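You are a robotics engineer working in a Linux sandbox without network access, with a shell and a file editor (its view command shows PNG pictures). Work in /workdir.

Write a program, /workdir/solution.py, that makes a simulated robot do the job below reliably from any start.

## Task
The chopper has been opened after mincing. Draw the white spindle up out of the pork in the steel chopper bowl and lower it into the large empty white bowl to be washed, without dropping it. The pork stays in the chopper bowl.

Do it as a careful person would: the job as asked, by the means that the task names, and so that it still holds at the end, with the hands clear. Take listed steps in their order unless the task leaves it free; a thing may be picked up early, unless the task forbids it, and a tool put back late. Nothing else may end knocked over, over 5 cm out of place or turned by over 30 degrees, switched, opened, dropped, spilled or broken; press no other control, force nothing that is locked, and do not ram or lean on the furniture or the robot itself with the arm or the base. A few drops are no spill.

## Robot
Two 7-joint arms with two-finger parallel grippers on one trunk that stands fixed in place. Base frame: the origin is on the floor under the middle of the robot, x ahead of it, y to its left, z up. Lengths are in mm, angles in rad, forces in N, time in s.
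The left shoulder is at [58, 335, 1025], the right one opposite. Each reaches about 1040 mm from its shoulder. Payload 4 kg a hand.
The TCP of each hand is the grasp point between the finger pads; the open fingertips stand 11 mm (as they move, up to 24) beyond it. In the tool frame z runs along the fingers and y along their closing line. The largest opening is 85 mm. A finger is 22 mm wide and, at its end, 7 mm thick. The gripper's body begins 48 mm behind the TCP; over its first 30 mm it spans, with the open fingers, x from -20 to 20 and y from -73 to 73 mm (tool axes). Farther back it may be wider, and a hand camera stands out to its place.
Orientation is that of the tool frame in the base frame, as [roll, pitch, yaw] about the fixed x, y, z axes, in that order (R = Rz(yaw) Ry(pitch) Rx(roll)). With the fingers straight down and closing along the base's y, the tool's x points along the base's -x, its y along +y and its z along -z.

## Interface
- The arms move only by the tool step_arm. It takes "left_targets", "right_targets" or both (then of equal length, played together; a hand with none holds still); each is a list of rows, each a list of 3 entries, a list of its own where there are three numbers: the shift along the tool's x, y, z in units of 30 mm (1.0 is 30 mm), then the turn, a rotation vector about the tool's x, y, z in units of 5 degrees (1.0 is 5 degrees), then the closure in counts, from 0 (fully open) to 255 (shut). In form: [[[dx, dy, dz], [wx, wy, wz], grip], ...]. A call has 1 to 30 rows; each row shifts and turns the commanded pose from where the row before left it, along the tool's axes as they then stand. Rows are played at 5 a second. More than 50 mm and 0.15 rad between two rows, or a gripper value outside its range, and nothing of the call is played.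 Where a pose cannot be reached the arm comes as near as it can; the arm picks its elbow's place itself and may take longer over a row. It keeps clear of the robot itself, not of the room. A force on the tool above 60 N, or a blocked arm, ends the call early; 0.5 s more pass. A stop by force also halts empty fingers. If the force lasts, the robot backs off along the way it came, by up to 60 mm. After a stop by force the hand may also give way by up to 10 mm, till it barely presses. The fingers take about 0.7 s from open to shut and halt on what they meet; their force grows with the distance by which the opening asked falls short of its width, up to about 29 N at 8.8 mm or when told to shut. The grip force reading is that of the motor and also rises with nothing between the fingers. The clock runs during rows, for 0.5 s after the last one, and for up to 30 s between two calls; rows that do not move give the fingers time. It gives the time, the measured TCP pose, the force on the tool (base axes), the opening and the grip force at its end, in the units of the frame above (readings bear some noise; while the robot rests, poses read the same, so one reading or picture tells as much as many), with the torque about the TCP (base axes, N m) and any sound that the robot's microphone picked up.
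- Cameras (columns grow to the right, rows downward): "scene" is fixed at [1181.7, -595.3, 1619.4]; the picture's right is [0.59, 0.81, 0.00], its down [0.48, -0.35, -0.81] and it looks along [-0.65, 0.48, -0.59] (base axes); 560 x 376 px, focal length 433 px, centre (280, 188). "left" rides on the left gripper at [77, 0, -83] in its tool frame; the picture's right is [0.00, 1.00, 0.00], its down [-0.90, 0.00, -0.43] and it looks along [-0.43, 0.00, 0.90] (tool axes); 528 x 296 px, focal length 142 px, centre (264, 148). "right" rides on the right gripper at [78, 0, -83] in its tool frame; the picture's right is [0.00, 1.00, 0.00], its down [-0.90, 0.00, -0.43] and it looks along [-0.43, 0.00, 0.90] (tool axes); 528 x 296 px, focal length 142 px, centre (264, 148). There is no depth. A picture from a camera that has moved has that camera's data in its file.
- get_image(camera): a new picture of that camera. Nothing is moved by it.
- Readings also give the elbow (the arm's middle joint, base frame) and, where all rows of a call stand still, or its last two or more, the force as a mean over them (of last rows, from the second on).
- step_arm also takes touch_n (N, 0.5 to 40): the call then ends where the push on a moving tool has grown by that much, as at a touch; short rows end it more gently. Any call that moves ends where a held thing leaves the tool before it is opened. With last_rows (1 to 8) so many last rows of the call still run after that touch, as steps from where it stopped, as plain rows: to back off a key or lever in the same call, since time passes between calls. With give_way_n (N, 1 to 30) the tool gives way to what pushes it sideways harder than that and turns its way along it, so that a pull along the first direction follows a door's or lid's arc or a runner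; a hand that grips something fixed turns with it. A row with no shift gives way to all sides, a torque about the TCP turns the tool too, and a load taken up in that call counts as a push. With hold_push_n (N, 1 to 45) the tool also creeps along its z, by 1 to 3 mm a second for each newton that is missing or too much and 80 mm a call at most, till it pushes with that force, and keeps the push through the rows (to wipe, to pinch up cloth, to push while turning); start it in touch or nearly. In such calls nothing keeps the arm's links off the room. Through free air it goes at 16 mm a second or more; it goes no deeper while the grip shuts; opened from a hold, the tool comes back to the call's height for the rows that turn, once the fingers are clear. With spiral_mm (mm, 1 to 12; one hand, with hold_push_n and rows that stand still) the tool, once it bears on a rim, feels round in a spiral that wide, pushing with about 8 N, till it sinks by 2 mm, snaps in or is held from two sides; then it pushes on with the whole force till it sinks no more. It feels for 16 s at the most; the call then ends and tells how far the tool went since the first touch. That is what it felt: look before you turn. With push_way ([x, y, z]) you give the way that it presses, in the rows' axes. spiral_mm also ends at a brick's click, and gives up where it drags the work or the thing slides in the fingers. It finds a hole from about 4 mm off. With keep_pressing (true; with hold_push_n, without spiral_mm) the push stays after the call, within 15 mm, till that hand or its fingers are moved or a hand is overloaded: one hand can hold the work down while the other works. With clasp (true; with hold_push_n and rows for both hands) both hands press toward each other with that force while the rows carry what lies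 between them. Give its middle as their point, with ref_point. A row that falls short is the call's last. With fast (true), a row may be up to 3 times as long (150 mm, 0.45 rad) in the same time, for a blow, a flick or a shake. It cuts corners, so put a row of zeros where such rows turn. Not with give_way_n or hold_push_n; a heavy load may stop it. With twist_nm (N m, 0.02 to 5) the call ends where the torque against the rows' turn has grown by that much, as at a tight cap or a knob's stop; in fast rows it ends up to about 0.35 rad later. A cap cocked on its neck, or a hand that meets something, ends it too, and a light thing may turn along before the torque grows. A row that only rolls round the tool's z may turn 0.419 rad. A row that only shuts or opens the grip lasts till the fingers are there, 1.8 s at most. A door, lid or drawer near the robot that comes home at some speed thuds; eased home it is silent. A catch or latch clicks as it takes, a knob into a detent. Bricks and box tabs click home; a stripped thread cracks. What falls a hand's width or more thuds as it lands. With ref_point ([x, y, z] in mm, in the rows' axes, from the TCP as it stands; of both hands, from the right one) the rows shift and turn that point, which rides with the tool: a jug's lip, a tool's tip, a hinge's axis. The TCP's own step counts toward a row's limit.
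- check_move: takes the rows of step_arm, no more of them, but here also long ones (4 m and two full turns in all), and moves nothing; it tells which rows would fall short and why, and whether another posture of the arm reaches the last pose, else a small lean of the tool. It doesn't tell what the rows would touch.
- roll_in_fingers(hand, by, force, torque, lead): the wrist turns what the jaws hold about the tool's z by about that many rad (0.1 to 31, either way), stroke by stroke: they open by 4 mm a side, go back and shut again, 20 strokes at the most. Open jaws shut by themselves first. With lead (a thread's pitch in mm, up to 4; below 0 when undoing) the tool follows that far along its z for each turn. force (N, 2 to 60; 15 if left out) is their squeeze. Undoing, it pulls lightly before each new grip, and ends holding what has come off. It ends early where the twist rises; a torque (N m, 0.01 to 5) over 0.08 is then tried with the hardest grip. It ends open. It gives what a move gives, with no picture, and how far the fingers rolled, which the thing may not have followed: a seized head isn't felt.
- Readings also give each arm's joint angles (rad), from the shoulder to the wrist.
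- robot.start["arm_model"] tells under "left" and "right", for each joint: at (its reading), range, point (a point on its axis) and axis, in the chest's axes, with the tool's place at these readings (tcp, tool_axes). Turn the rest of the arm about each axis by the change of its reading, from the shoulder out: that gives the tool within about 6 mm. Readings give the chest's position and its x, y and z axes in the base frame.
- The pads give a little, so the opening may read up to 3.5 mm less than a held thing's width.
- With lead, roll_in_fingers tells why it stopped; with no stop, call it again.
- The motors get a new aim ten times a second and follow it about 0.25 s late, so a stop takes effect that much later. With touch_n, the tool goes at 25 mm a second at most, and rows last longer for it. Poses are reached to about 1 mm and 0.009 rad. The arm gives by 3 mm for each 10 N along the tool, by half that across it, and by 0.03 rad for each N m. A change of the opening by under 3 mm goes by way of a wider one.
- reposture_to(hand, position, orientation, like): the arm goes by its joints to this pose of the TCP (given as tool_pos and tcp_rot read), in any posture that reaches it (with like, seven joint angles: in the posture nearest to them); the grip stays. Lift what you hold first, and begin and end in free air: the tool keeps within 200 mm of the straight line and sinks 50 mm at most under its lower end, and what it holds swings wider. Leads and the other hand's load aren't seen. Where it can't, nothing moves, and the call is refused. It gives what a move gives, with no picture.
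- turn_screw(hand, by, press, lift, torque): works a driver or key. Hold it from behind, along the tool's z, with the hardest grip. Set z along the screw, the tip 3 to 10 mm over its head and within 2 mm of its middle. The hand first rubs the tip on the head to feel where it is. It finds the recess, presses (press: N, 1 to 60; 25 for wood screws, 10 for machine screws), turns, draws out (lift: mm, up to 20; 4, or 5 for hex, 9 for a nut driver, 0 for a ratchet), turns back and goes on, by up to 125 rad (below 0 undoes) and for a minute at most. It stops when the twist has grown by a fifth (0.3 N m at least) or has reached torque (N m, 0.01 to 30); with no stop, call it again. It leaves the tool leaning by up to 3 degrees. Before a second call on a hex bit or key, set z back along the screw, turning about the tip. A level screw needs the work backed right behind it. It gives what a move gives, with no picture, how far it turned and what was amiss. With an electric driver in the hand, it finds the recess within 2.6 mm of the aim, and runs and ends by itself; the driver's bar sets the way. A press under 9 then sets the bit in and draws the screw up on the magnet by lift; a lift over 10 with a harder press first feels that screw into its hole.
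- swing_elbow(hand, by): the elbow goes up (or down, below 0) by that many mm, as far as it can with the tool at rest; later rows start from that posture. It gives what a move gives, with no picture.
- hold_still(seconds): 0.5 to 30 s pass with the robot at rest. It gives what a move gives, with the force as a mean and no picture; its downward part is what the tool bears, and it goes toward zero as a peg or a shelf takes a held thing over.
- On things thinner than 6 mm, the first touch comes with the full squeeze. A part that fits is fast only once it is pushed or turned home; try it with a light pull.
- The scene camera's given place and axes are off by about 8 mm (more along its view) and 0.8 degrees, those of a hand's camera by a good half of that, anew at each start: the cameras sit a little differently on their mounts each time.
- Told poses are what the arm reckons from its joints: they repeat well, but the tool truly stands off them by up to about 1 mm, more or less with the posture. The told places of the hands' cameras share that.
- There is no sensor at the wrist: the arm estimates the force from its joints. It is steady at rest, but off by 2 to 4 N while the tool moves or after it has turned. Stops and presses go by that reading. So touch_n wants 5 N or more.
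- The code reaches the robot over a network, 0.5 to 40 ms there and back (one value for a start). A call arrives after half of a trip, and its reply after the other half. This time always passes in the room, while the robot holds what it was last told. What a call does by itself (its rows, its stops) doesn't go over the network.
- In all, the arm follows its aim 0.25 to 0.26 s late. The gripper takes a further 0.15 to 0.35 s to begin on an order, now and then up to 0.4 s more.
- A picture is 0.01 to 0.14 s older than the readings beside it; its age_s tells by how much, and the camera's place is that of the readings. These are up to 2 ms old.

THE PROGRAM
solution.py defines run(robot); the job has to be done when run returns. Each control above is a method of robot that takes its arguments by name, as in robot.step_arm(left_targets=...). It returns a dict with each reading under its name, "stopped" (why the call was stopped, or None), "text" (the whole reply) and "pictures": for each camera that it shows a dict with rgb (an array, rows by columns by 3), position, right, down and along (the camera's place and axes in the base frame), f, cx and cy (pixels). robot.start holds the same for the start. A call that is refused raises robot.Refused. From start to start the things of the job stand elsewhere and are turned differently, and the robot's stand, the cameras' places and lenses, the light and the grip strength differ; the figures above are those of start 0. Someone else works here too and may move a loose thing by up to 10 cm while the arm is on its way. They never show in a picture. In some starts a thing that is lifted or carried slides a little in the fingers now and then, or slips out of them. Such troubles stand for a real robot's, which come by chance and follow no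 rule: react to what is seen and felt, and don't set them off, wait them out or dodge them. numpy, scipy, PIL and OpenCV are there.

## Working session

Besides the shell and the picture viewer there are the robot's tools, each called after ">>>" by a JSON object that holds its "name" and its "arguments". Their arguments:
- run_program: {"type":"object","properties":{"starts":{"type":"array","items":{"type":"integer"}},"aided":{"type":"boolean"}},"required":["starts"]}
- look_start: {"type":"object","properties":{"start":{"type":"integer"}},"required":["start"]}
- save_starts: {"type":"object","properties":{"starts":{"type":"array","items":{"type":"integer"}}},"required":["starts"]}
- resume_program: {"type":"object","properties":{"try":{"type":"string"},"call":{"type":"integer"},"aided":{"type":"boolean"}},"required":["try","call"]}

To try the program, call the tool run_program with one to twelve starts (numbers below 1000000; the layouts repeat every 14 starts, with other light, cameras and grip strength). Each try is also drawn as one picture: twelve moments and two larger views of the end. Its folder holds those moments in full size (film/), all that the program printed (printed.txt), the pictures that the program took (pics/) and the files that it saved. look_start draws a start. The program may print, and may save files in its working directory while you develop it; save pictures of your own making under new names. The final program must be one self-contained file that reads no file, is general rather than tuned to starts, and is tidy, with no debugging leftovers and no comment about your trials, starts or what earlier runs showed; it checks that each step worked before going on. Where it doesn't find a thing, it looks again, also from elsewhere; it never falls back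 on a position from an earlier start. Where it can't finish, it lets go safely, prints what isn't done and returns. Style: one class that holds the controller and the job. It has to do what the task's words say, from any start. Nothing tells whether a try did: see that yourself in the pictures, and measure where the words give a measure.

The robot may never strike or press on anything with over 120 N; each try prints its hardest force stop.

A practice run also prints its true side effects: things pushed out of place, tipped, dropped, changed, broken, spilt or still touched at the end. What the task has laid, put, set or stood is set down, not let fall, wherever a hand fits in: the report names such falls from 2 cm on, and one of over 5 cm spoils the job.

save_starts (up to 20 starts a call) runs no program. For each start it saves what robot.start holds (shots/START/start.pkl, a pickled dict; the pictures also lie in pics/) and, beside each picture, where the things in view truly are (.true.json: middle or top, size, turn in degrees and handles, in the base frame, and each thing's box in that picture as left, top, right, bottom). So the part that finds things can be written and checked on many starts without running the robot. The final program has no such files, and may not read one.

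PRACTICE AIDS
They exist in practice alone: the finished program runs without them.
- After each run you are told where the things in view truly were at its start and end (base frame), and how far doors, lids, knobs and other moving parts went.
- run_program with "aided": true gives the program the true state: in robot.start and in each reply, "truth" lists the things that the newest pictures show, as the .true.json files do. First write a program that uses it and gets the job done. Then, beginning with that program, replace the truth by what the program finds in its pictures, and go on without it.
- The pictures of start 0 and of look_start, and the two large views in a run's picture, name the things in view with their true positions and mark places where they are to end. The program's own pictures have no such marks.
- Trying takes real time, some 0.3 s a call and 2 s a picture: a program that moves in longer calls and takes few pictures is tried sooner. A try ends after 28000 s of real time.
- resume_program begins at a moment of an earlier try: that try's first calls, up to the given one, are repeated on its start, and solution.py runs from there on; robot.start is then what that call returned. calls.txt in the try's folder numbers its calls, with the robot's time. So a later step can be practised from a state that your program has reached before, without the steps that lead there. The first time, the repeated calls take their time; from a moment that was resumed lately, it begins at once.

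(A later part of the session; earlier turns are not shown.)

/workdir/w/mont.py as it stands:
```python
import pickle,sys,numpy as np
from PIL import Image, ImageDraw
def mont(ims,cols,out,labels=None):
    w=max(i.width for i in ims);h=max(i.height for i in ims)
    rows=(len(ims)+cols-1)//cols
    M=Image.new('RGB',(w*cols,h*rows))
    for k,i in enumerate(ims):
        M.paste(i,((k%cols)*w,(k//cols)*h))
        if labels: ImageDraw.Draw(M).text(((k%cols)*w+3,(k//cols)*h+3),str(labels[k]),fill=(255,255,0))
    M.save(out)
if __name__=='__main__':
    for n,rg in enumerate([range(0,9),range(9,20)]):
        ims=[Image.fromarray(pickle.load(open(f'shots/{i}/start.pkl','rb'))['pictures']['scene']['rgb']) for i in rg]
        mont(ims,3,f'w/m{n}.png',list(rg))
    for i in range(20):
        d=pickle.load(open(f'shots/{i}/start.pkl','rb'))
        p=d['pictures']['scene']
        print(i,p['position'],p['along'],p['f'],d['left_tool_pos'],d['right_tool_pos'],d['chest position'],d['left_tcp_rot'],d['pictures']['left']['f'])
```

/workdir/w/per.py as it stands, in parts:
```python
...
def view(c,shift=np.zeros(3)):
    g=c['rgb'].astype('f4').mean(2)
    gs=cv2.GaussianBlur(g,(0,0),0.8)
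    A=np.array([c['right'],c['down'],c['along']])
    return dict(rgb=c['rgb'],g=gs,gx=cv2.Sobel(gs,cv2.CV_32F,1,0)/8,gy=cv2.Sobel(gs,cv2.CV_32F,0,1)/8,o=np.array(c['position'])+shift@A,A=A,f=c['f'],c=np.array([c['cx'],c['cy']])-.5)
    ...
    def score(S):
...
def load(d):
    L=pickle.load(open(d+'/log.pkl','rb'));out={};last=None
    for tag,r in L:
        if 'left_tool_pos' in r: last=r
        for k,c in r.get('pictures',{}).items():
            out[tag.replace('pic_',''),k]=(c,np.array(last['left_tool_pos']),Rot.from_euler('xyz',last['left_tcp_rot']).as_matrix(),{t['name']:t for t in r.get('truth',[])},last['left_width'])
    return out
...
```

>>> {"name": "run_program", "arguments": {"starts": [0,1,2,3,4,5,6,7,8,9,10], "aided": true}}

```text
start 0: the program ran to its end; ended at 38 s after 25 calls; force stops 0; side effects: none; picture: runs/006_start0/film.png
truly, at the start (base frame, mm): white chopper spindle middle [781.0, -119.0, 931.0], turned -90.0 degrees; mince bowl top [822.0, 200.0, 857.0], turned 171.0 degrees
truly, at the end (base frame, mm): white chopper spindle middle [822.0, 198.0, 934.0], turned -69.0 degrees; mince bowl top [822.0, 200.0, 857.0], turned 171.0 degrees; large white bowl middle [822.0, 200.0, 893.0], turned 171.0 degrees; yellow gas hose middle [890.0, 403.0, 827.0]
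truly, parts that move: cooker less key slides from 0 (shut) to 2 (open) mm: -0 at the start, -0 to -0 on the way, -0 at the end; top left drawer unit drawer slides from 0 (shut) to 495 (open) mm: 0 at the start, 0 to 0 on the way, 0 at the end; cooker more key slides from 0 (shut) to 2 (open) mm: -0 at the start, -0 to -0 on the way, -0 at the end; cooker power key slides from 0 (shut) to 2 (open) mm: -0 at the start, -0 to -0 on the way, -0 at the end
dC 2 dB 6 [1.  0.9 0.8 0.9 0.9 0.9] touch 28.4

start 1: the program ran to its end; ended at 39 s after 31 calls; force stops 0; side effects: none; picture: runs/006_start1/film.png
truly, at the start (base frame, mm): white chopper spindle middle [781.0, -69.0, 931.0], turned -90.0 degrees; mince bowl top [793.0, 261.0, 857.0], turned -176.0 degrees; steel chopper bowl middle [781.0, -69.0, 916.0], turned -66.0 degrees
truly, at the end (base frame, mm): white chopper spindle middle [786.0, -74.0, 953.0], turned -85.0 degrees; mince bowl top [793.0, 261.0, 857.0], turned -176.0 degrees; large white bowl middle [793.0, 261.0, 893.0], turned -176.0 degrees; steel chopper bowl middle [781.0, -69.0, 916.0], turned -66.0 degrees; yellow gas hose middle [890.0, 453.0, 827.0]
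truly, parts that move: cooker less key slides from 0 (shut) to 2 (open) mm: -0 at the start, -0 to -0 on the way, -0 at the end; cooker more key slides from 0 (shut) to 2 (open) mm: -0 at the start, -0 to -0 on the way, -0 at the end; top left drawer unit drawer slides from 0 (shut) to 495 (open) mm: 0 at the start, 0 to 0 on the way, 0 at the end; cooker power key slides from 0 (shut) to 2 (open) mm: -0 at the start, -0 to -0 on the way, -0 at the end
FAIL short [776.8, -68.2, 1052.8] 0.0

start 2: the program ran to its end; ended at 40 s after 32 calls; force stops 0; side effects: none; picture: runs/006_start2/film.png
truly, at the start (base frame, mm): white chopper spindle middle [781.0, -119.0, 931.0], turned -90.0 degrees; mince bowl top [763.0, 214.0, 857.0], turned 91.0 degrees; steel chopper bowl middle [781.0, -119.0, 916.0], turned -66.0 degrees
truly, at the end (base frame, mm): white chopper spindle middle [777.0, -129.0, 959.0], turned -98.0 degrees; mince bowl top [763.0, 214.0, 857.0], turned 91.0 degrees; large white bowl middle [763.0, 214.0, 893.0], turned 91.0 degrees; steel chopper bowl middle [781.0, -119.0, 916.0], turned -66.0 degrees; yellow gas hose middle [890.0, 403.0, 827.0]
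truly, parts that move: top left drawer unit drawer slides from 0 (shut) to 495 (open) mm: 0 at the start, 0 to 0 on the way, 0 at the end; cooker less key slides from 0 (shut) to 2 (open) mm: -0 at the start, -0 to -0 on the way, -0 at the end; cooker more key slides from 0 (shut) to 2 (open) mm: -0 at the start, -0 to -0 on the way, -0 at the end; cooker power key slides from 0 (shut) to 2 (open) mm: -0 at the start, -0 to -0 on the way, -0 at the end
FAIL short [777.6, -116.4, 1080.1] 0.0

start 3: the program ran to its end; ended at 38 s after 32 calls; force stops 0; side effects: chopper spindle was dropped, not set down; picture: runs/006_start3/film.png
truly, at the start (base frame, mm): white chopper spindle middle [781.0, -119.0, 931.0], turned -90.0 degrees; mince bowl top [786.0, 179.0, 857.0], turned 177.0 degrees
truly, at the end (base frame, mm): white chopper spindle middle [787.0, -175.0, 949.0], turned -102.0 degrees; mince bowl top [786.0, 179.0, 857.0], turned 177.0 degrees; large white bowl middle [786.0, 179.0, 893.0], turned 177.0 degrees; steel chopper bowl middle [781.0, -119.0, 916.0], turned -66.0 degrees; yellow gas hose middle [890.0, 403.0, 827.0]
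truly, parts that move: top left drawer unit drawer slides from 0 (shut) to 495 (open) mm: 0 at the start, 0 to 0 on the way, 0 at the end; cooker less key slides from 0 (shut) to 2 (open) mm: -0 at the start, -0 to -0 on the way, -0 at the end; cooker power key slides from 0 (shut) to 2 (open) mm: -0 at the start, -0 to -0 on the way, -0 at the end; cooker more key slides from 0 (shut) to 2 (open) mm: -0 at the start, -0 to -0 on the way, -0 at the end
FAIL short [776.2, -118.0, 1113.4] 0.0

start 4: the program ran to its end; ended at 41 s after 32 calls; force stops 0; side effects: chopper spindle was dropped, not set down; picture: runs/006_start4/film.png
truly, at the start (base frame, mm): white chopper spindle middle [781.0, -119.0, 931.0], turned -90.0 degrees; mince bowl top [780.0, 215.0, 857.0], turned 177.0 degrees
truly, at the end (base frame, mm): white chopper spindle middle [787.0, -129.0, 959.0], turned -122.0 degrees; mince bowl top [780.0, 215.0, 857.0], turned 177.0 degrees; large white bowl middle [780.0, 215.0, 893.0], turned 177.0 degrees; steel chopper bowl middle [781.0, -119.0, 916.0], turned -66.0 degrees; yellow gas hose middle [890.0, 403.0, 827.0]
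truly, parts that move: cooker less key slides from 0 (shut) to 2 (open) mm: -0 at the start, -0 to -0 on the way, -0 at the end; top left drawer unit drawer slides from 0 (shut) to 495 (open) mm: 0 at the start, 0 to 0 on the way, 0 at the end; cooker power key slides from 0 (shut) to 2 (open) mm: -0 at the start, -0 to -0 on the way, -0 at the end; cooker more key slides from 0 (shut) to 2 (open) mm: -0 at the start, -0 to -0 on the way, -0 at the end
FAIL short [779.1, -117.6, 1143.6] 0.0

start 5: the program ran to its end; ended at 41 s after 32 calls; force stops 0; side effects: chopper spindle was dropped, not set down; picture: runs/006_start5/film.png
truly, at the start (base frame, mm): white chopper spindle middle [781.0, -119.0, 931.0], turned -90.0 degrees; mince bowl top [775.0, 175.0, 857.0], turned -2.0 degrees
truly, at the end (base frame, mm): white chopper spindle middle [797.0, -140.0, 962.0], turned -96.0 degrees; mince bowl top [775.0, 175.0, 857.0], turned -2.0 degrees; large white bowl middle [775.0, 175.0, 893.0], turned -2.0 degrees; steel chopper bowl middle [781.0, -119.0, 916.0], turned -66.0 degrees; yellow gas hose middle [890.0, 403.0, 827.0]
truly, parts that move: cooker less key slides from 0 (shut) to 2 (open) mm: -0 at the start, -0 to -0 on the way, -0 at the end; cooker more key slides from 0 (shut) to 2 (open) mm: -0 at the start, -0 to -0 on the way, -0 at the end; cooker power key slides from 0 (shut) to 2 (open) mm: -0 at the start, -0 to -0 on the way, -0 at the end; top left drawer unit drawer slides from 0 (shut) to 495 (open) mm: 0 at the start, 0 to 0 on the way, 0 at the end
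FAIL short [779.6, -118.8, 1174.1] 0.0

start 6: the program ran to its end; ended at 41 s after 33 calls; force stops 0; side effects: chopper spindle was dropped, not set down; picture: runs/006_start6/film.png
truly, at the start (base frame, mm): white chopper spindle middle [781.0, -119.0, 931.0], turned -90.0 degrees; mince bowl top [758.0, 188.0, 857.0], turned -81.0 degrees
truly, at the end (base frame, mm): white chopper spindle middle [798.0, -43.0, 962.0], turned -87.0 degrees; mince bowl top [758.0, 188.0, 857.0], turned -81.0 degrees; large white bowl middle [758.0, 188.0, 893.0], turned -81.0 degrees; steel chopper bowl middle [781.0, -119.0, 916.0], turned -66.0 degrees; yellow gas hose middle [890.0, 403.0, 827.0]
truly, parts that move: cooker less key slides from 0 (shut) to 2 (open) mm: -0 at the start, -0 to -0 on the way, -0 at the end; top left drawer unit drawer slides from 0 (shut) to 495 (open) mm: 0 at the start, 0 to 0 on the way, 0 at the end; cooker more key slides from 0 (shut) to 2 (open) mm: -0 at the start, -0 to -0 on the way, -0 at the end; cooker power key slides from 0 (shut) to 2 (open) mm: -0 at the start, -0 to -0 on the way, -0 at the end
FAIL short [768.9, -28.9, 1155.8] 0.0

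start 7: the program ran to its end; ended at 44 s after 34 calls; force stops 0; side effects: chopper spindle was dropped, not set down; picture: runs/006_start7/film.png
truly, at the start (base frame, mm): white chopper spindle middle [781.0, -119.0, 931.0], turned -90.0 degrees; mince bowl top [765.0, 165.0, 857.0], turned 90.0 degrees
truly, at the end (base frame, mm): white chopper spindle middle [867.0, 69.0, 864.0], turned -70.0 degrees; mince bowl top [765.0, 165.0, 857.0], turned 90.0 degrees; large white bowl middle [765.0, 165.0, 893.0], turned 90.0 degrees; steel chopper bowl middle [781.0, -119.0, 916.0], turned -66.0 degrees; yellow gas hose middle [890.0, 404.0, 827.0]
truly, parts that move: cooker less key slides from 0 (shut) to 2 (open) mm: -0 at the start, -0 to -0 on the way, -0 at the end; cooker more key slides from 0 (shut) to 2 (open) mm: -0 at the start, -0 to -0 on the way, -0 at the end; top left drawer unit drawer slides from 0 (shut) to 495 (open) mm: 0 at the start, 0 to 0 on the way, 0 at the end; cooker power key slides from 0 (shut) to 2 (open) mm: -0 at the start, -0 to -0 on the way, -0 at the end
FAIL short [766.8, 40.3, 1157.5] 0.0

start 8: the program ran to its end; ended at 44 s after 34 calls; force stops 0; side effects: chopper spindle was dropped, not set down; picture: runs/006_start8/film.png
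truly, at the start (base frame, mm): white chopper spindle middle [831.0, -169.0, 931.0], turned -90.0 degrees; mince bowl top [892.0, 128.0, 857.0], turned 178.0 degrees
truly, at the end (base frame, mm): white chopper spindle middle [997.0, -30.0, 864.0], turned -87.0 degrees; mince bowl top [892.0, 128.0, 857.0], turned 178.0 degrees; large white bowl middle [892.0, 128.0, 893.0], turned 178.0 degrees; steel chopper bowl middle [831.0, -169.0, 916.0], turned -66.0 degrees; yellow gas hose middle [940.0, 354.0, 827.0]
truly, parts that move: top left drawer unit drawer slides from 0 (shut) to 495 (open) mm: 0 at the start, 0 to 0 on the way, 0 at the end; cooker less key slides from 0 (shut) to 2 (open) mm: -0 at the start, -0 to -0 on the way, -0 at the end; cooker more key slides from 0 (shut) to 2 (open) mm: -0 at the start, -0 to -0 on the way, -0 at the end; cooker power key slides from 0 (shut) to 2 (open) mm: -0 at the start, -0 to -0 on the way, -0 at the end
FAIL short [868.4, 31.6, 1157.0] 0.0

start 9: the program ran to its end; ended at 44 s after 33 calls; force stops 0; side effects: chopper spindle was dropped, not set down; picture: runs/006_start9/film.png
truly, at the start (base frame, mm): white chopper spindle middle [781.0, -119.0, 931.0], turned -90.0 degrees; mince bowl top [849.0, 202.0, 857.0], turned 179.0 degrees
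truly, at the end (base frame, mm): white chopper spindle middle [841.0, 221.0, 934.0], turned -14.0 degrees; mince bowl top [849.0, 202.0, 857.0], turned 179.0 degrees; large white bowl middle [849.0, 202.0, 893.0], turned 179.0 degrees; steel chopper bowl middle [781.0, -119.0, 916.0], turned -66.0 degrees; yellow gas hose middle [890.0, 403.0, 827.0]
truly, parts that move: top left drawer unit drawer slides from 0 (shut) to 495 (open) mm: 0 at the start, 0 to 0 on the way, 0 at the end; cooker less key slides from 0 (shut) to 2 (open) mm: -0 at the start, -0 to -0 on the way, -0 at the end; cooker more key slides from 0 (shut) to 2 (open) mm: -0 at the start, -0 to -0 on the way, -0 at the end; cooker power key slides from 0 (shut) to 2 (open) mm: -0 at the start, -0 to -0 on the way, -0 at the end
FAIL short [839.4, 167.8, 1157.9] 0.0

start 10: the program ran to its end; ended at 49 s after 36 calls; force stops 0; side effects: chopper spindle was dropped, not set down; picture: runs/006_start10/film.png
truly, at the start (base frame, mm): white chopper spindle middle [831.0, -69.0, 931.0], turned -90.0 degrees; mince bowl top [807.0, 239.0, 857.0], turned -96.0 degrees
truly, at the end (base frame, mm): white chopper spindle middle [793.0, 240.0, 934.0], turned -67.0 degrees; mince bowl top [807.0, 239.0, 857.0], turned -96.0 degrees; large white bowl middle [807.0, 239.0, 893.0], turned -96.0 degrees; steel chopper bowl middle [831.0, -69.0, 916.0], turned -66.0 degrees; yellow gas hose middle [940.0, 453.0, 827.0]
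truly, parts that move: cooker less key slides from 0 (shut) to 2 (open) mm: -0 at the start, -0 to -0 on the way, -0 at the end; cooker more key slides from 0 (shut) to 2 (open) mm: -0 at the start, -0 to -0 on the way, -0 at the end; top left drawer unit drawer slides from 0 (shut) to 495 (open) mm: 0 at the start, 0 to 0 on the way, 0 at the end; cooker power key slides from 0 (shut) to 2 (open) mm: -0 at the start, -0 to -0 on the way, -0 at the end
FAIL short [798.1, 241.3, 1050.9] 0.0
```

```bash
cd /workdir; cp core.py w/core_v1.py; cat > w/lg.py <<'E'
import pickle,numpy as np
from scipy.spatial.transform import Rotation as Rot
def pics(d,cam='left'):
    """[(picture, state, truth dict)] of a logged run"""
    L=pickle.load(open(d+'/log.pkl','rb'));out=[];last=None
    for e in L:
        r=e[-1]
        if 'left_tool_pos' in r: last=r
        if cam in r.get('pictures',{}): out.append((r['pictures'][cam],last,{t['name']:t for t in r.get('truth',[])}))
    return out
E
cat > w/t4.py <<'E'
import sys; sys.path[:0]=['w','.']
from lg import *
from mont import mont
from PIL import Image
ims=[];lab=[]
for i in range(0,11):
    P=pics(f'runs/006_start{i}')
    print(i,{k:v for k,v in P[-1][2]['white chopper spindle'].items() if k not in('name','box')})
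    for k in ([5,6] if i==0 else [-6] if i<7 else [-3] if i<9 else [-2]):
        ims.append(Image.fromarray(P[k][0]['rgb']).crop((174,90,354,270)).resize((360,360),Image.BICUBIC));lab.append(i)
mont(ims,4,'w/z.png',lab)
L=pickle.load(open('runs/006_start0/log.pkl','rb'))
print([ (r['left_width'],r['left_tool_pos'][2]) for n,k,r in L if n=='step_arm'])
E
python3 w/t4.py
```

```text
0 {'centre': [822.0, 198.0, 934.0], 'size': [38.0, 38.0, 154.0], 'yaw': -69.0, 'tilt': 0, 'foot_top_z': [857.0, 1011.0]}
1 {'centre': [786.0, -74.0, 953.0], 'size': [38.0, 38.0, 154.0], 'yaw': -85.0, 'tilt': 6, 'foot_top_z': [874.0, 1033.0]}
2 {'centre': [777.0, -129.0, 959.0], 'size': [38.0, 38.0, 154.0], 'yaw': -98.0, 'tilt': 8, 'foot_top_z': [879.0, 1038.0]}
3 {'centre': [787.0, -175.0, 949.0], 'size': [38.0, 38.0, 154.0], 'yaw': -102.0, 'tilt': 46, 'foot_top_z': [879.0, 1018.0]}
4 {'centre': [787.0, -129.0, 959.0], 'size': [38.0, 38.0, 154.0], 'yaw': -122.0, 'tilt': 9, 'foot_top_z': [879.0, 1039.0]}
5 {'centre': [797.0, -140.0, 962.0], 'size': [38.0, 38.0, 154.0], 'yaw': -96.0, 'tilt': 21, 'foot_top_z': [881.0, 1044.0]}
6 {'centre': [798.0, -43.0, 962.0], 'size': [38.0, 38.0, 154.0], 'yaw': -87.0, 'tilt': 24, 'foot_top_z': [880.0, 1043.0]}
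7 {'centre': [867.0, 69.0, 864.0], 'size': [38.0, 38.0, 154.0], 'yaw': -70.0, 'tilt': 94, 'foot_top_z': [834.0, 894.0]}
8 {'centre': [997.0, -30.0, 864.0], 'size': [38.0, 38.0, 154.0], 'yaw': -87.0, 'tilt': 94, 'foot_top_z': [834.0, 894.0]}
9 {'centre': [841.0, 221.0, 934.0], 'size': [38.0, 38.0, 154.0], 'yaw': -14.0, 'tilt': 0, 'foot_top_z': [857.0, 1011.0]}
10 {'centre': [793.0, 240.0, 934.0], 'size': [38.0, 38.0, 154.0], 'yaw': -67.0, 'tilt': 0, 'foot_top_z': [857.0, 1011.0]}
[(85.3, 1085.7), (85.3, 1022.7), (85.3, 995.0), (10.5, 995.4), (10.5, 1013.3), (20.4, 1012.8), (10.7, 1030.6), (10.7, 1155.0), (10.7, 1156.7), (10.7, 1101.5), (10.7, 1034.5), (10.5, 1023.9), (51.7, 1023.6), (51.7, 1063.4), (51.7, 1174.1)]
```

View /workdir/w/z.png

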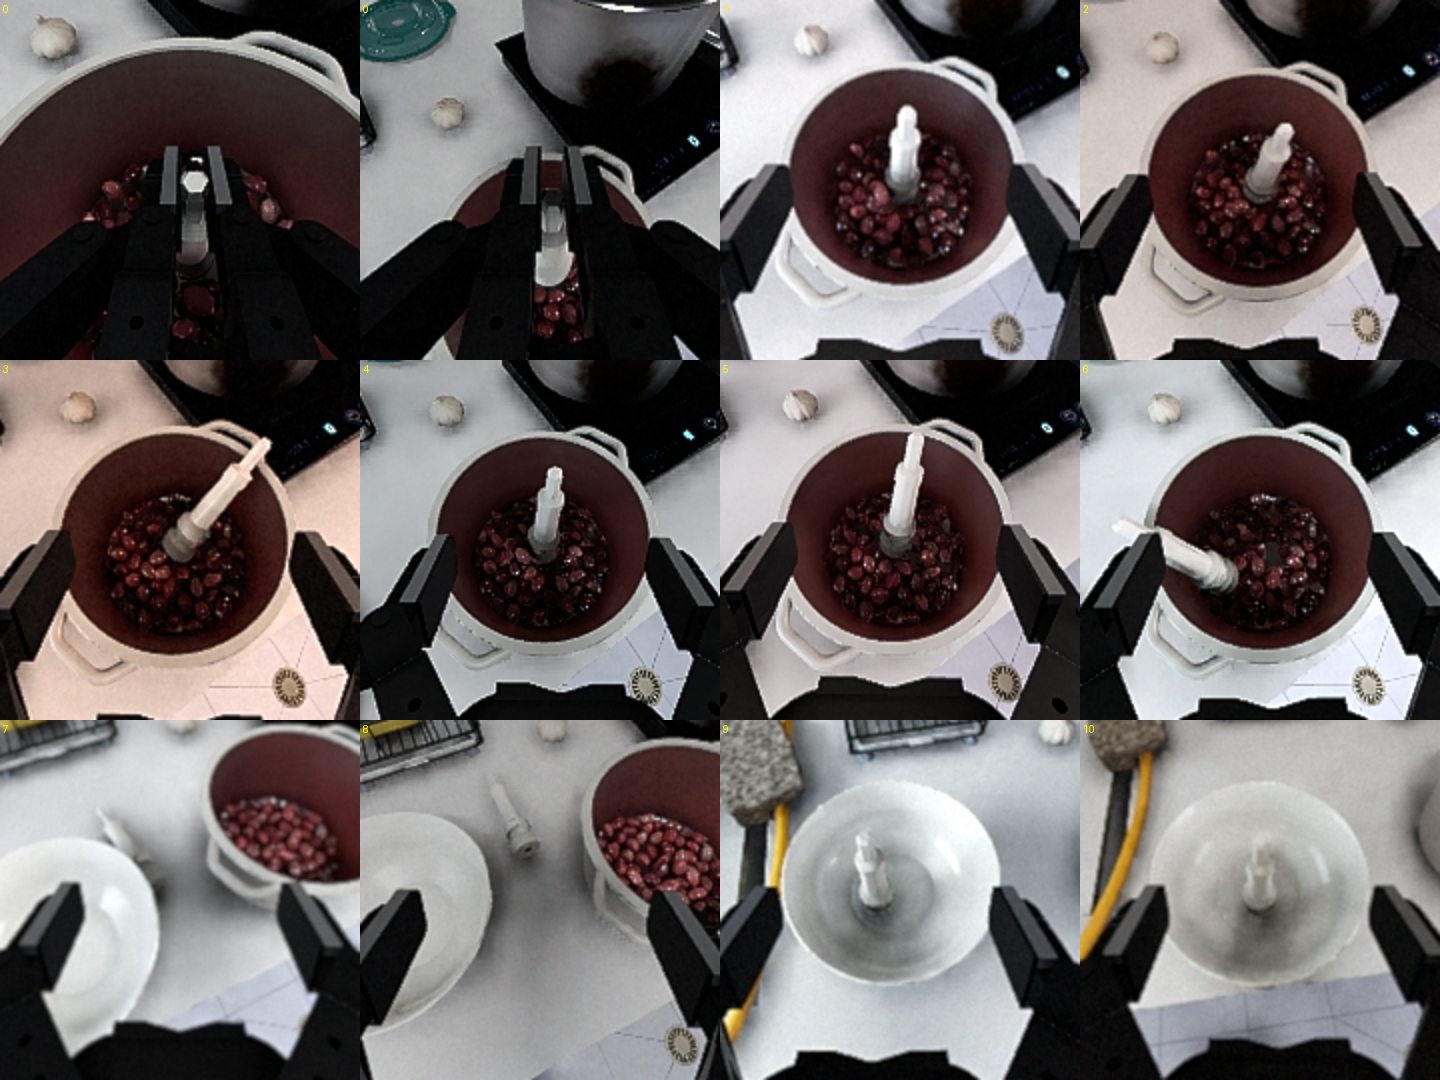

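```bash
cd /workdir; cat > core.py <<'E'
"""Draw the chopper's spindle out of the pork and stand it in the large white bowl.

The left hand does the job, tilted forward with its camera on top. The bowls are found by their
rims and the spindle by its outline. Lengths are in mm, in the base frame unless said otherwise.
"""
from types import SimpleNamespace

import cv2
import numpy as np
from scipy.ndimage import map_coordinates
from scipy.spatial.transform import Rotation

UP = np.array([0.0, 0.0, 1.0])

# Sizes of the things, and heights on the counter that they stand on.
COUNTER_Z = 850.0
CHOPPER_RADIUS, CHOPPER_RIM_Z, CHOPPER_FLOOR_Z = 96.0, COUNTER_Z + 129, COUNTER_Z + 4
BOWL_RADIUS, BOWL_RIM_Z, BOWL_FLOOR_Z = 103.5, COUNTER_Z + 86, COUNTER_Z + 7
SPINDLE_LENGTH = 154.0
# Points of the spindle's outline: distance from the top, radius, degrees round from the far side.
SPINDLE_OUTLINE = np.array([
    (down, radius, side * angle)
    for downs, radius, angles in (([0], 6.5, [0, 25, 55]), ([3, 9, 15, 21], 6.5, [90]),
                                  ([35], 13, [50, 65]), (range(38, 100, 10), 13, [90]),
                                  ([117], 19, [90, 150]))
    for down in downs for angle in angles for side in (1, -1)])

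# The hand, in the tool frame.
CAMERA_PLACE = np.array([77.0, 0.0, -83.2])
CAMERA_AXES = np.array([[0.0, 1.0, 0.0], [-0.9027, 0.0, -0.4304], [-0.4304, 0.0, 0.9027]])
PAD_MIDDLE = 5.0
WRIST_TO_TCP, WRIST_REACH = 310.0, 728.0
OPEN, AJAR, SHUT = 0, 100, 255

STEM_HOLD, BODY_HOLD = 15.0, 52.0  # where the pads take the spindle, from its top
HOLD_ANGLE = np.radians(60)        # preferred angle between the fingers and the spindle
CLEARANCE = 36.0                   # under the spindle's foot; more than it can slide in the pads
STANDOFF = 55.0
ATTEMPTS = 4


# ---------------------------------------------------------------------------------- geometry

def unit(v):
    return v / np.maximum(np.linalg.norm(v, axis=-1, keepdims=True), 1e-9)


def apart(a, b):
    """Horizontal distance."""
    return np.linalg.norm((a - b)[..., :2], axis=-1)


def at_height(point, z):
    return np.array([point[0], point[1], z])


def span(reach, step):
    return np.arange(-reach, reach + 1e-6, step)


def grid(*axes):
    return np.stack(np.meshgrid(*axes, indexing="ij"), -1).reshape(-1, len(axes))


def level(heading):
    """Horizontal unit vector(s) of that heading."""
    return np.stack([np.cos(heading), np.sin(heading), np.zeros_like(heading)], -1)


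def ring(count):
    return level(np.linspace(0, 2 * np.pi, count, endpoint=False))


def tool_frame(heading, tilt):
    """Tool axes with the fingers raised by tilt from straight down, and the camera on top."""
    z = np.sin(tilt) * level(heading) - np.cos(tilt) * UP
    x = np.cos(tilt) * level(heading) + np.sin(tilt) * UP
    return np.column_stack([x, np.cross(z, x), z])


def hand_clears(pos, rot, rim):
    """Whether the half-open hand is everywhere above that rim or well inside it."""
    sections = ((-26, 25, 11, 35), (-48, -26, 14, 58), (-78, -47, 20, 70),
                (-110, -77, 32, 55), (-250, -109, 45, 45))
    hull = np.vstack([grid([-x, 0, x], [-y, 0, y], np.arange(back, front, 10))
                      for back, front, x, y in sections]) @ rot.T + pos
    return bool(np.all((hull[:, 2] > rim[2] + 6) | (apart(hull, rim) < 85)))


# ---------------------------------------------------------------------------------- pictures

def make_view(picture, place, axes):
    """A white-balanced picture with its gradients and its camera (axes: right, down, along)."""
    rgb = cv2.GaussianBlur(picture["rgb"].astype(np.float32), (0, 0), 0.8)
    brightness = rgb.mean(2)
    rgb *= 200.0 / np.maximum(rgb[brightness >= np.percentile(brightness, 75)].mean(0), 1.0)
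    grey = rgb.mean(2)
    return SimpleNamespace(
        place=place, axes=axes, f=picture["f"], centre=np.array([picture["cx"], picture["cy"]]) - 0.5,
        pale=rgb.min(2), red=(rgb[..., 0] > 1.15 * rgb[..., 1] + 2).astype(np.float32),
        gx=cv2.Sobel(grey, cv2.CV_32F, 1, 0) / 8, gy=cv2.Sobel(grey, cv2.CV_32F, 0, 1) / 8,
        free=np.ones_like(grey))


def project(view, points):
    d = (points - view.place) @ view.axes.T
    return view.centre + view.f * d[..., :2] / np.maximum(d[..., 2:], 1.0)


def sample(image, pixels):
    return map_coordinates(image, [pixels[..., 1], pixels[..., 0]], order=1)


def seen_mean(values, seen, least):
    """Mean over the points in view; with fewer than least of them it falls toward zero."""
    return (values * seen).sum(-1) / np.maximum(seen.sum(-1), least)


def edges(view, points, tangents):
    """The gradient across an outline (toward its right) and along it, and where it is in view."""
    pixels = project(view, points)
    t = unit(project(view, points + tangents) - pixels)
    gx, gy = sample(view.gx, pixels), sample(view.gy, pixels)
    return gy * t[..., 0] - gx * t[..., 1], gx * t[..., 0] + gy * t[..., 1], sample(view.free, pixels)


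def mask_gripper(view, pos, rot, width):
    """Mark what the hand's own fingers hide from its camera."""
    half, tip = width / 2, 24 - 13 * (width / 85) ** 2
    pad = grid([-11, 11], [half, half + 9], [tip - 38, tip])
    finger = grid([-9, 9], [half + 5, half + 15], [tip - 40, tip - 6])
    links = np.vstack([grid([-14, 14], [half + 4, min(half + 30, 70)], [tip - 52, tip - 40]),
                       grid([-20, 20], [6, 66], [-78, -62])])
    palm = grid([-20, 20], [0, 40], [-78, -47])
    for part in (pad, finger, links, palm):
        for side in (1, -1):
            pixels = project(view, (part * [1, side, 1]) @ rot.T + pos)
            cv2.fillConvexPoly(view.free, cv2.convexHull(np.round(pixels).astype(np.int32)), 0.0)
    view.free = cv2.erode(view.free, np.ones((5, 5), np.uint8))


def camera_mount(pictures, width):
    """The hand camera's place in the tool frame, from where the open pads show in its pictures."""
    half = width / 2
    corners = np.array([[-11, half, -15], [-11, half, 11], [11, half, 11],
                        [11, half + 7.5, 11], [11, half + 7.5, 4]])
    points, tangents = [], []
    for side in (1, -1):
        line = corners * [1, side, 1]
        for a, b, count in zip(line[:-1], line[1:], (10, 10, 8, 4)):
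            points += [a + t * (b - a) for t in np.linspace(0.15, 0.85, count)]
            tangents += [side * unit(a - b)] * count
    views = [make_view(picture, CAMERA_PLACE, CAMERA_AXES) for picture in pictures]
    shift = np.zeros(3)
    for reach, step in ((18, 1.5), (1.5, 0.25)):
        shifts = shift + grid(*[span(reach, step)] * 3)
        outlines = np.array(points) - shifts[:, None]
        fit = sum(np.tanh(edges(view, outlines, np.array(tangents))[0] / 60).mean(1) for view in views)
        shift = shifts[fit.argmax()]
    return CAMERA_PLACE + shift


def chopper_score(view, centres):
    """Evidence, up to 1, for a bright rim round a dark red inside."""
    out = ring(48)
    across, _, seen = edges(view, centres[:, None] + CHOPPER_RADIUS * out, np.cross(UP, out))
    inside = project(view, centres[:, None] + 0.7 * CHOPPER_RADIUS * ring(12))
    pork = seen_mean(sample(view.red, inside), sample(view.free, inside), 3)
    return seen_mean(np.tanh(across / 25), seen, 24) * (0.5 + np.minimum(pork, 0.5))


def bowl_score(view, centres):
    """Evidence, up to 1, for a rim, however faint, round a white inside."""
    out = ring(64)
    across, along, seen = edges(view, centres[:, None] + BOWL_RADIUS * out, np.cross(UP, out))
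    power = across ** 2 + along ** 2
    fit = np.maximum(across ** 2 - 3 * along ** 2, -0.3 * power) / (power + 3)
    inside = project(view, centres[:, None] + BOWL_RADIUS * np.vstack([0.85 * ring(14), 0.45 * ring(6)]))
    white = seen_mean(np.clip((sample(view.pale, inside) - 80) / 50, 0, 1), sample(view.free, inside), 2)
    return seen_mean(fit * np.where(across < 0, 1.0, 0.5), seen, 28) * white ** 2


def find_rim(score, views, around, reach):
    """The best centre for a rim within reach (mm in x and y) of around, and its score."""
    best = around
    for extent, step in ((np.broadcast_to(reach, 2), 5.0), ((5, 5), 1.0)):
        centres = best + grid(span(extent[0], step), span(extent[1], step), [0.0])
        scores = np.mean([score(view, centres) for view in views], axis=0)
        best = centres[scores.argmax()]
    return best, scores.max()


def spindle_score(view, tops, axes, margin, contrast):
    """Evidence, up to 1, that it is paler margin mm inside the spindle's outline than outside."""
    sight = unit(tops - 40 * axes - view.place)
    side = unit(np.cross(sight, axes))
    far, upward = np.cross(axes, side)[:, None], np.cross(side, sight)[:, None]
    down, radius, angle = SPINDLE_OUTLINE.T[..., None]
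    sideways, lengthways = np.sin(np.radians(angle)) * side[:, None], np.cos(np.radians(angle))
    outline = tops[:, None] - down * axes[:, None] + radius * (sideways + lengthways * far)
    out = margin * (sideways + lengthways * upward)
    inner, outer = project(view, outline - out), project(view, outline + out)
    step = np.tanh((sample(view.pale, inner) - sample(view.pale, outer)) / contrast)
    return seen_mean(step, sample(view.free, outer), 0.8 * len(SPINDLE_OUTLINE))


def find_spindle(views, rim, floor_z, contrast):
    """Top, axis and score of a spindle that stands or leans with its foot in that bowl."""
    rng = np.random.default_rng(0)
    count, keep = 24000, 120
    looseness = rng.uniform(0, 1, (count, 1))
    feet = at_height(rim, floor_z) + looseness * rng.uniform([-80, -80, 0], [80, 80, 55], (count, 3))
    tops = feet + SPINDLE_LENGTH * unit(UP + looseness * rng.normal(0, [0.7, 0.7, 0], (count, 3)))
    for margin in (6.0, 5.0, 4.0, 3.0, 2.5, 2.0, 1.6, 1.4):
        axes = unit(tops - feet)
        feet = tops - SPINDLE_LENGTH * axes
        scores = np.mean([spindle_score(view, tops, axes, max(margin, 2.0), contrast) for view in views], axis=0)
        scores[(apart(feet, rim) > 80) | (np.abs(feet[:, 2] - floor_z - 22) > 30)] = -1
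        best = np.argsort(-scores)[:keep]
        found = tops[best[0]], axes[best[0]], scores[best[0]]
        nudge = rng.normal(0, margin - 1, (2, 30 * keep, 3))
        nudge[:, :keep] = 0
        tops = np.tile(tops[best], (30, 1)) + nudge[0]
        feet = np.tile(feet[best], (30, 1)) + 1.5 * nudge[1]
    return found
E
cat > w/t5.py <<'E'
import sys,time; sys.path[:0]=['w','.']
from lg import *
from core import *
def hv(c,st,mount):
    p=np.array(st['left_tool_pos']);R=Rot.from_euler('xyz',st['left_tcp_rot']).as_matrix()
    v=make_view(c,p+R@mount,CAMERA_AXES@R.T);mask_gripper(v,p,R,st['left_width']);return v
if __name__=='__main__':
  for i in range(1,11):
    P=pics(f'runs/006_start{i}');tr=P[-1][2];sp=tr['white chopper spindle']
    m=camera_mount([P[0][0],P[1][0]],85.2);m0=camera_mount([P[0][0]],85.2)
    V=[hv(c,s,m) for c,s,_ in P[-6:]]
    o=[]
    for vs,rim,fz,k in((V[:3],tr['steel chopper bowl']['centre'],CHOPPER_FLOOR_Z,70),(V[4:],tr['mince bowl']['top'],BOWL_FLOOR_Z,10)):
        t=time.time();top,ax,s=find_spindle(vs,np.array(rim),fz,k)
        o.append('%s tilt %.0f/%d s %.2f'%(np.round(top-77*ax-sp['centre']),np.degrees(np.arccos(ax[2])),sp['tilt'],s))
    print(i,np.round(m-m0,1),' | '.join(o),'%.1fs'%(time.time()-t))
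E
python3 w/t5.py
```

```text
1 [0. 0. 0.] [ 3. -2. -1.] tilt 4/6 s 0.88 | [ 39. 327. -33.] tilt 33/6 s 0.53 1.3s
2 [0.  0.2 0. ] [ 3. -1. -1.] tilt 8/8 s 0.84 | [-40. 285.   8.] tilt 31/8 s 0.46 1.0s
3 [0. 0. 0.] [-2.  1.  4.] tilt 45/46 s 0.80 | [-26. 296.   7.] tilt 30/46 s 0.55 0.9s
4 [0.  0.2 0. ] [ 2. -2. -5.] tilt 8/9 s 0.89 | [-24. 287. -15.] tilt 30/9 s 0.51 0.9s
5 [0. 0. 0.] [ 4. -6. -6.] tilt 18/21 s 0.80 | [-45. 259.   2.] tilt 24/21 s 0.52 1.0s
6 [0. 0. 0.] [ -3. -10. -39.] tilt 9/24 s 0.51 | [-63. 174. -10.] tilt 29/24 s 0.45 1.0s
7 [0.  0.2 0. ] [ -76. -153.   42.] tilt 38/94 s 0.19 | [-75.  85.  65.] tilt 32/94 s 0.55 1.1s
8 [0. 0. 0.] [-188. -100.   64.] tilt 29/94 s 0.24 | [-72. 149.  59.] tilt 34/94 s 0.55 1.0s
9 [ 0.2  0.  -0.2] [ -64. -404.   -0.] tilt 51/0 s 0.19 | [ 3.  6. -1.] tilt 22/0 s 0.69 1.2s
10 [0. 0. 0.] [  17. -281.  -14.] tilt 17/0 s 0.23 | [ 54.  -3. -18.] tilt 30/0 s 0.65 0.9s
```

```bash
cd /workdir; cat > w/t6.py <<'E'
import sys,time; sys.path[:0]=['w','.']
from t5 import *
from mont import mont
from PIL import Image,ImageDraw
def draw(c,v,top,ax,K=4,H=45):
    u=project(v,top-60*ax).round().astype(int)
    im=Image.fromarray(c['rgb']).crop((u[0]-H,u[1]-H,u[0]+H,u[1]+H)).resize((2*H*K,2*H*K),Image.BICUBIC);d=ImageDraw.Draw(im)
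    side=unit(np.cross(unit(top-40*ax-v.place),ax));far=np.cross(ax,side)
    for s,r,a in SPINDLE_OUTLINE:
        q=(project(v,top-s*ax+r*(np.sin(np.radians(a))*side+np.cos(np.radians(a))*far))+.5-u+H)*K
        d.ellipse([*(q-.8),*(q+.8)],fill=(0,255,0))
    return im
if __name__=='__main__':
  ims=[]
  for i in (3,5,6,4):
    P=pics(f'runs/006_start{i}');tr=P[-1][2]
    m=camera_mount([P[0][0],P[1][0]],85.2)
    V=[hv(c,s,m) for c,s,_ in P[-6:]]
    top,ax,s=find_spindle(V[:3],np.array(tr['steel chopper bowl']['centre']),CHOPPER_FLOOR_Z,70)
    ims+=[draw(P[-6+k][0],V[k],top,ax) for k in range(3)]
  mont([ims[3*j+k] for k in range(3) for j in range(4)],4,'w/z.png')
E
python3 w/t6.py
```

```text
(no output)
```

View /workdir/w/z.png

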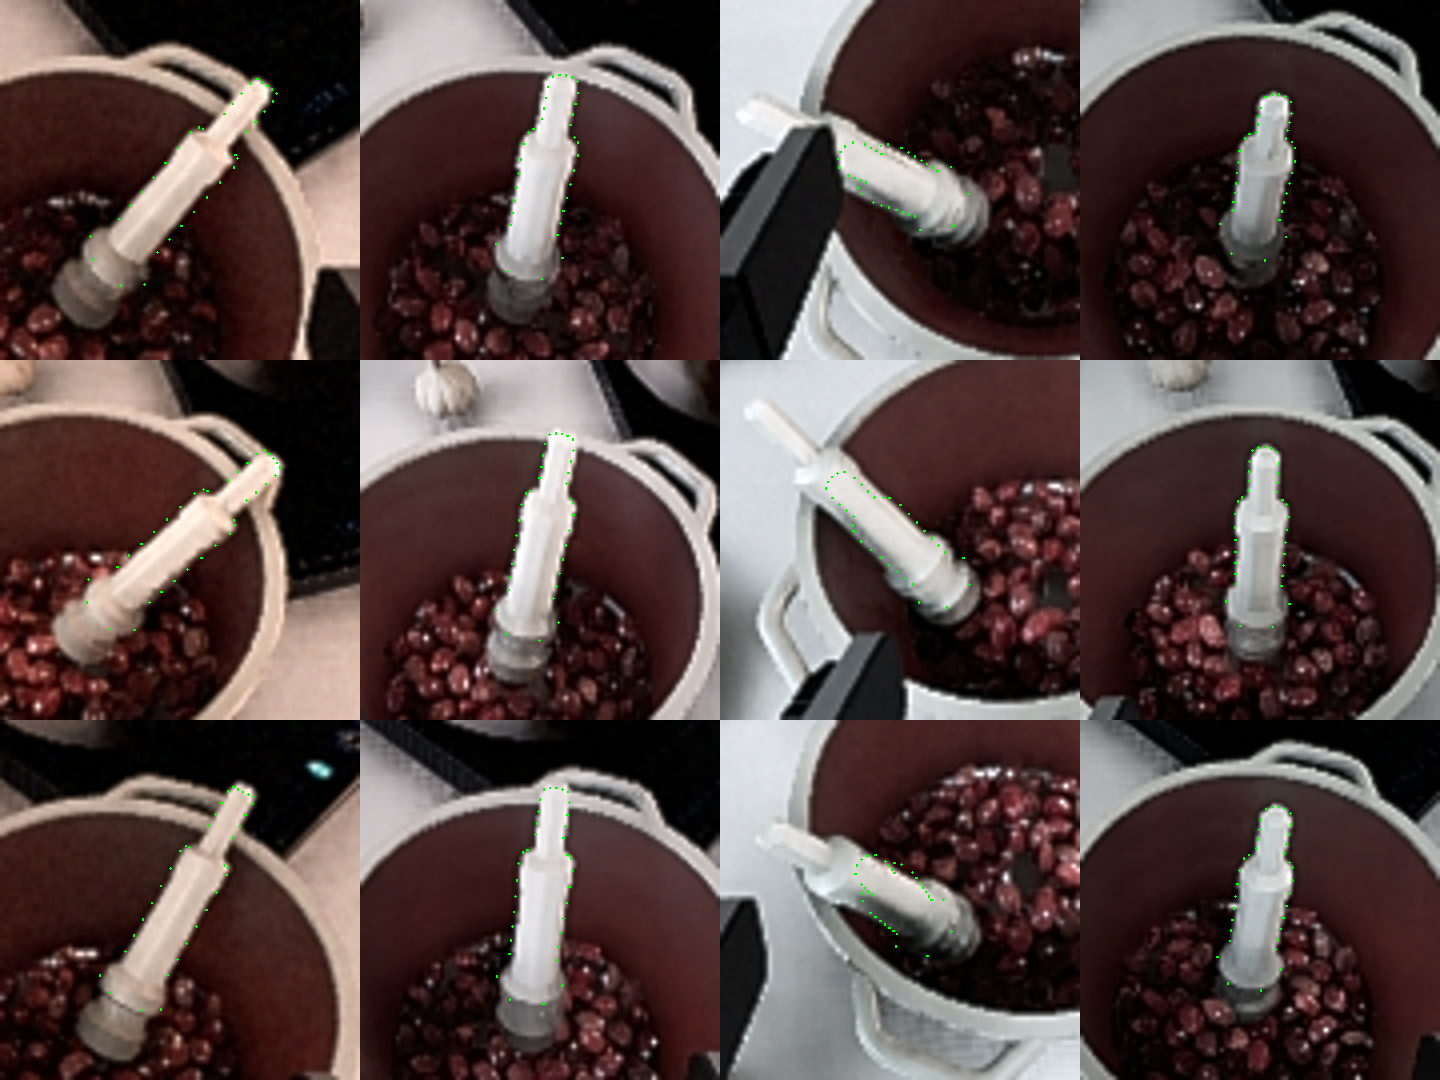

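```bash
cd /workdir; python3 - <<'E'
s=open('core.py').read()
s=s.replace('''                                  ([35], 13, [50, 65]), (range(38, 100, 10), 13, [90]),
                                  ([117], 19, [90, 150]))''','''                                  ([36], 13, [50, 70, 90]), (range(52, 100, 11), 12, [90]),
                                  ([114], 19, [60, 90]), ([140, 150], 17, [90]), ([154], 17, [150]))''')
s=s.replace("pale=rgb.min(2), red","pale=rgb.min(2), red")
s=s.replace("step = np.tanh((sample(view.pale, inner) - sample(view.pale, outer)) / contrast)","step = np.tanh(np.log((sample(view.pale, inner) + 30) / (sample(view.pale, outer) + 30)) / contrast)")
open('core.py','w').write(s)
E
cat > w/t7.py <<'E'
import sys,time,glob; sys.path[:0]=['w','.']
from t5 import *
def stand(vs,p,k,mg):
    T=at_height(p,BOWL_FLOOR_Z+154)+grid(span(30,1.5),span(30,1.5),[0.]);A=np.tile(UP,(len(T),1))
    s=np.mean([spindle_score(v,T,A,mg,k) for v in vs],0);return T[s.argmax()],s.max()
K=[(.02,2),(.05,2),(.02,3)]
neg=[];pos=[]
for i in range(1,11):
    P=pics(f'runs/006_start{i}');tr=P[-1][2];sp=tr['white chopper spindle']
    m=camera_mount([P[0][0],P[1][0]],85.2)
    V=[hv(c,s,m) for c,s,_ in P[-6:]]
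    o=[]
    for k in(.3,.7,1.2):
        top,ax,s=find_spindle(V[:3],np.array(tr['steel chopper bowl']['centre']),CHOPPER_FLOOR_Z,k)
        o.append('%s tilt %.0f/%d s %.2f'%(np.round(top-77*ax-sp['centre']),np.degrees(np.arccos(ax[2])),sp['tilt'],s))
    print(i,' | '.join(o))
    for v in V[4:]: (neg if i<9 else pos).append([stand([v],tr['mince bowl']['top'],*k)[1] for k in K])
for d in glob.glob('runs/00[45]_*'):
    P=pics(d);m=camera_mount([P[0][0],P[1][0]],85.2);c,s,_=P[-1];v=hv(c,s,m)
    p=np.array(s['left_tool_pos'])+85*Rot.from_euler('xyz',s['left_tcp_rot']).as_matrix()[:,2]
    pos.append([stand([v],p,*k)[1] for k in K])
print(np.sort(neg,0).T.round(2));print(np.sort(pos,0).T.round(2))
E
python3 w/t7.py
```

```text
1 [ 1. -2.  1.] tilt 5/6 s 0.93 | [ 2. -2.  1.] tilt 5/6 s 0.74 | [ 2. -2.  1.] tilt 5/6 s 0.53
2 [1. 0. 4.] tilt 8/8 s 0.95 | [ 2. -0.  1.] tilt 8/8 s 0.77 | [ 2. -0.  0.] tilt 8/8 s 0.56
3 [-2. -1.  4.] tilt 45/46 s 0.93 | [-2. -0.  6.] tilt 45/46 s 0.75 | [-2. -1.  5.] tilt 44/46 s 0.55
4 [ 1. -2. -3.] tilt 10/9 s 0.96 | [ 2. -2. -4.] tilt 9/9 s 0.79 | [ 2. -2. -4.] tilt 9/9 s 0.59
5 [ 2. -4. -5.] tilt 21/21 s 0.84 | [ 2. -4. -5.] tilt 21/21 s 0.63 | [ 2. -4. -5.] tilt 21/21 s 0.45
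6 [-29. -22. -20.] tilt 13/24 s 0.73 | [ -6.  -7. -13.] tilt 14/24 s 0.48 | [ -6.  -7. -13.] tilt 13/24 s 0.34
7 [-126. -180.   63.] tilt 21/94 s 0.49 | [-126. -181.   62.] tilt 21/94 s 0.28 | [-133. -181.   98.] tilt 21/94 s 0.17
8 [-190. -101.   63.] tilt 28/94 s 0.51 | [-190. -100.   63.] tilt 28/94 s 0.32 | [-189. -100.   63.] tilt 29/94 s 0.20
9 [-105. -323.    4.] tilt 8/0 s 0.46 | [-106. -323.    3.] tilt 8/0 s 0.27 | [ -95. -333.   14.] tilt 15/0 s 0.17
10 [   1. -297.   -9.] tilt 22/0 s 0.50 | [   1. -298.   -9.] tilt 22/0 s 0.29 | [  -4. -305.    8.] tilt 16/0 s 0.19
[[0.13 0.18 0.19 0.23 0.24 0.25 0.26 0.26 0.37 0.41 0.41 0.41 0.43 0.44
  0.45 0.45]
 [0.08 0.09 0.09 0.12 0.13 0.14 0.14 0.15 0.24 0.31 0.31 0.31 0.35 0.35
  0.36 0.36]
 [0.14 0.18 0.23 0.23 0.25 0.28 0.28 0.28 0.41 0.45 0.46 0.47 0.48 0.51
  0.51 0.55]]
[[0.37 0.45 0.45 0.46 0.52 0.52 0.53 0.53 0.56 0.56 0.6  0.6  0.61 0.68
  0.68 0.72 0.74 0.75 0.75 0.75 0.76 0.78 0.85 0.9  0.91 0.93 0.93 0.95]
 [0.33 0.34 0.39 0.4  0.4  0.45 0.46 0.47 0.48 0.51 0.52 0.53 0.57 0.57
  0.61 0.67 0.67 0.68 0.69 0.69 0.73 0.75 0.75 0.8  0.84 0.87 0.87 0.89]
 [0.32 0.46 0.5  0.5  0.52 0.52 0.52 0.53 0.55 0.59 0.62 0.62 0.65 0.7
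  0.71 0.72 0.73 0.75 0.75 0.76 0.78 0.79 0.84 0.93 0.93 0.93 0.95 0.99]]
```

```bash
cd /workdir; python3 - <<'E'
s=open('core.py').read()
a=s.index("def spindle_score")
s=s[:a]+'''def spindle_outline(view, tops, axes):
    """The spindle's outline as that camera sees it: points, outward normals and tangents."""
    sight = unit(tops - 40 * axes - view.place)[:, None]
    side = unit(np.cross(sight, axes[:, None]))
    down, radius, angle = SPINDLE_OUTLINE.T[..., None]
    sideways, lengthways = np.sin(np.radians(angle)) * side, np.cos(np.radians(angle))
    points = tops[:, None] - down * axes[:, None]
    points = points + radius * (sideways + lengthways * np.cross(axes[:, None], side))
    out = sideways + lengthways * np.cross(side, sight)
    return points, out, np.cross(out, sight)


def spindle_contrast(view, tops, axes, margin):
    """Evidence, up to 1, that it is much paler margin mm inside the outline than outside it."""
    points, out, _ = spindle_outline(view, tops, axes)
    inner, outer = project(view, points - margin * out), project(view, points + margin * out)
    ratio = (sample(view.pale, inner) + 30) / (sample(view.pale, outer) + 30)
    return seen_mean(np.tanh(np.log(ratio) / 0.5), sample(view.free, outer), 0.8 * len(SPINDLE_OUTLINE))


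def spindle_score(view, tops, axes=UP):
    """Evidence, up to 1, for edges along the spindle's outline; it holds for white on white too."""
    points, _, tangents = spindle_outline(view, tops, np.broadcast_to(axes, tops.shape))
    return outline_fit(view, points, tangents, 0.8 * len(SPINDLE_OUTLINE))


def find_spindle(views, chopper):
    """Top, axis and score of the spindle, standing or leaning in the chopper, by a narrowing search."""
    rng = np.random.default_rng(0)
    count, keep, brood = 30000, 200, 25
    looseness = rng.uniform(0, 1, (count, 1)) ** 0.5
    feet = looseness * rng.uniform([-75, -75, 0], [75, 75, 50], (count, 3)) + at_height(chopper, CHOPPER_FLOOR_Z)
    tops = feet + SPINDLE_LENGTH * unit(UP + looseness * rng.normal(0, [0.6, 0.6, 0], (count, 3)))
    for scatter in (6.0, 5.0, 4.0, 3.0, 2.0, 1.4, 0.9, 0.5, 0.0):
        axes = unit(tops - feet)
        feet = tops - SPINDLE_LENGTH * axes
        scores = np.mean([spindle_contrast(view, tops, axes, max(scatter, 2.0)) for view in views], axis=0)
        if scatter < 6:
            scores = (scores + np.mean([spindle_score(view, tops, axes) for view in views], axis=0)) / 2
        scores[(apart(feet, chopper) > 80) | (np.abs(feet[:, 2] - CHOPPER_FLOOR_Z - 22) > 30)] = -1
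        best = np.argsort(-scores)[:keep]
        found = tops[best[0]], axes[best[0]], scores[best[0]]
        nudge = rng.normal(0, scatter, (2, brood * keep, 3))
        nudge[:, :keep] = 0
        tops = np.tile(tops[best], (brood, 1)) + nudge[0]
        feet = np.tile(feet[best], (brood, 1)) + nudge[1]
    return found
'''
a=s.index("def bowl_score");b=s.index("def find_rim")
s=s[:a]+'''def bowl_score(view, centres):
    """Evidence, up to 1, for a rim round a white inside."""
    out = ring(64)
    inside = project(view, centres[:, None] + BOWL_RADIUS * np.vstack([0.85 * ring(14), 0.45 * ring(6)]))
    white = seen_mean(np.clip((sample(view.pale, inside) - 80) / 50, 0, 1), sample(view.free, inside), 2)
    return outline_fit(view, centres[:, None] + BOWL_RADIUS * out, np.cross(UP, out), 28) * white ** 2


'''+s[b:]
a=s.index("def mask_gripper")
s=s[:a]+'''def outline_fit(view, points, tangents, least):
    """How well edges, however faint, run along an outline; those brighter on its left count most."""
    across, along, seen = edges(view, points, tangents)
    power = across ** 2 + along ** 2
    fit = np.maximum(across ** 2 - 3 * along ** 2, -0.3 * power) / (power + 3)
    return seen_mean(fit * np.where(across < 0, 1.0, 0.5), seen, least)


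'''+s[a:]
open('core.py','w').write(s)
s=open('w/t7.py').read()
s=s.replace("spindle_score(v,T,A,mg,k)","spindle_score(v,T)").replace("K=[(.02,2),(.05,2),(.02,3)]","K=[(0,0)]").replace("in(.3,.7,1.2)","in(0,)").replace(",CHOPPER_FLOOR_Z,k)",")")
open('w/t7.py','w').write(s)
E
time python3 w/t7.py
```

```text
1 [ 2. -2. -1.] tilt 5/6 s 0.84
2 [ 2. -1.  1.] tilt 8/8 s 0.85
3 [-2.  1.  5.] tilt 43/46 s 0.79
4 [ 2. -2. -5.] tilt 9/9 s 0.87
5 [ 3. -4. -6.] tilt 19/21 s 0.77
6 [-4. -3.  1.] tilt 23/24 s 0.60
7 [-133. -181.  100.] tilt 21/94 s 0.29
8 [-192. -150.   79.] tilt 29/94 s 0.32
9 [-106. -322.    3.] tilt 6/0 s 0.28
10 [  11. -278.    0.] tilt 11/0 s 0.30
[[0.07 0.08 0.08 0.09 0.09 0.09 0.11 0.13 0.15 0.15 0.15 0.16 0.17 0.17
  0.19 0.19]]
[[0.29 0.29 0.3  0.32 0.34 0.35 0.4  0.41 0.42 0.44 0.45 0.46 0.47 0.47
  0.48 0.52 0.52 0.52 0.53 0.58 0.59 0.59 0.59 0.59 0.64 0.67 0.7  0.7 ]]
real	2m23.481s
user	1m37.361s
sys	0m7.852s
```

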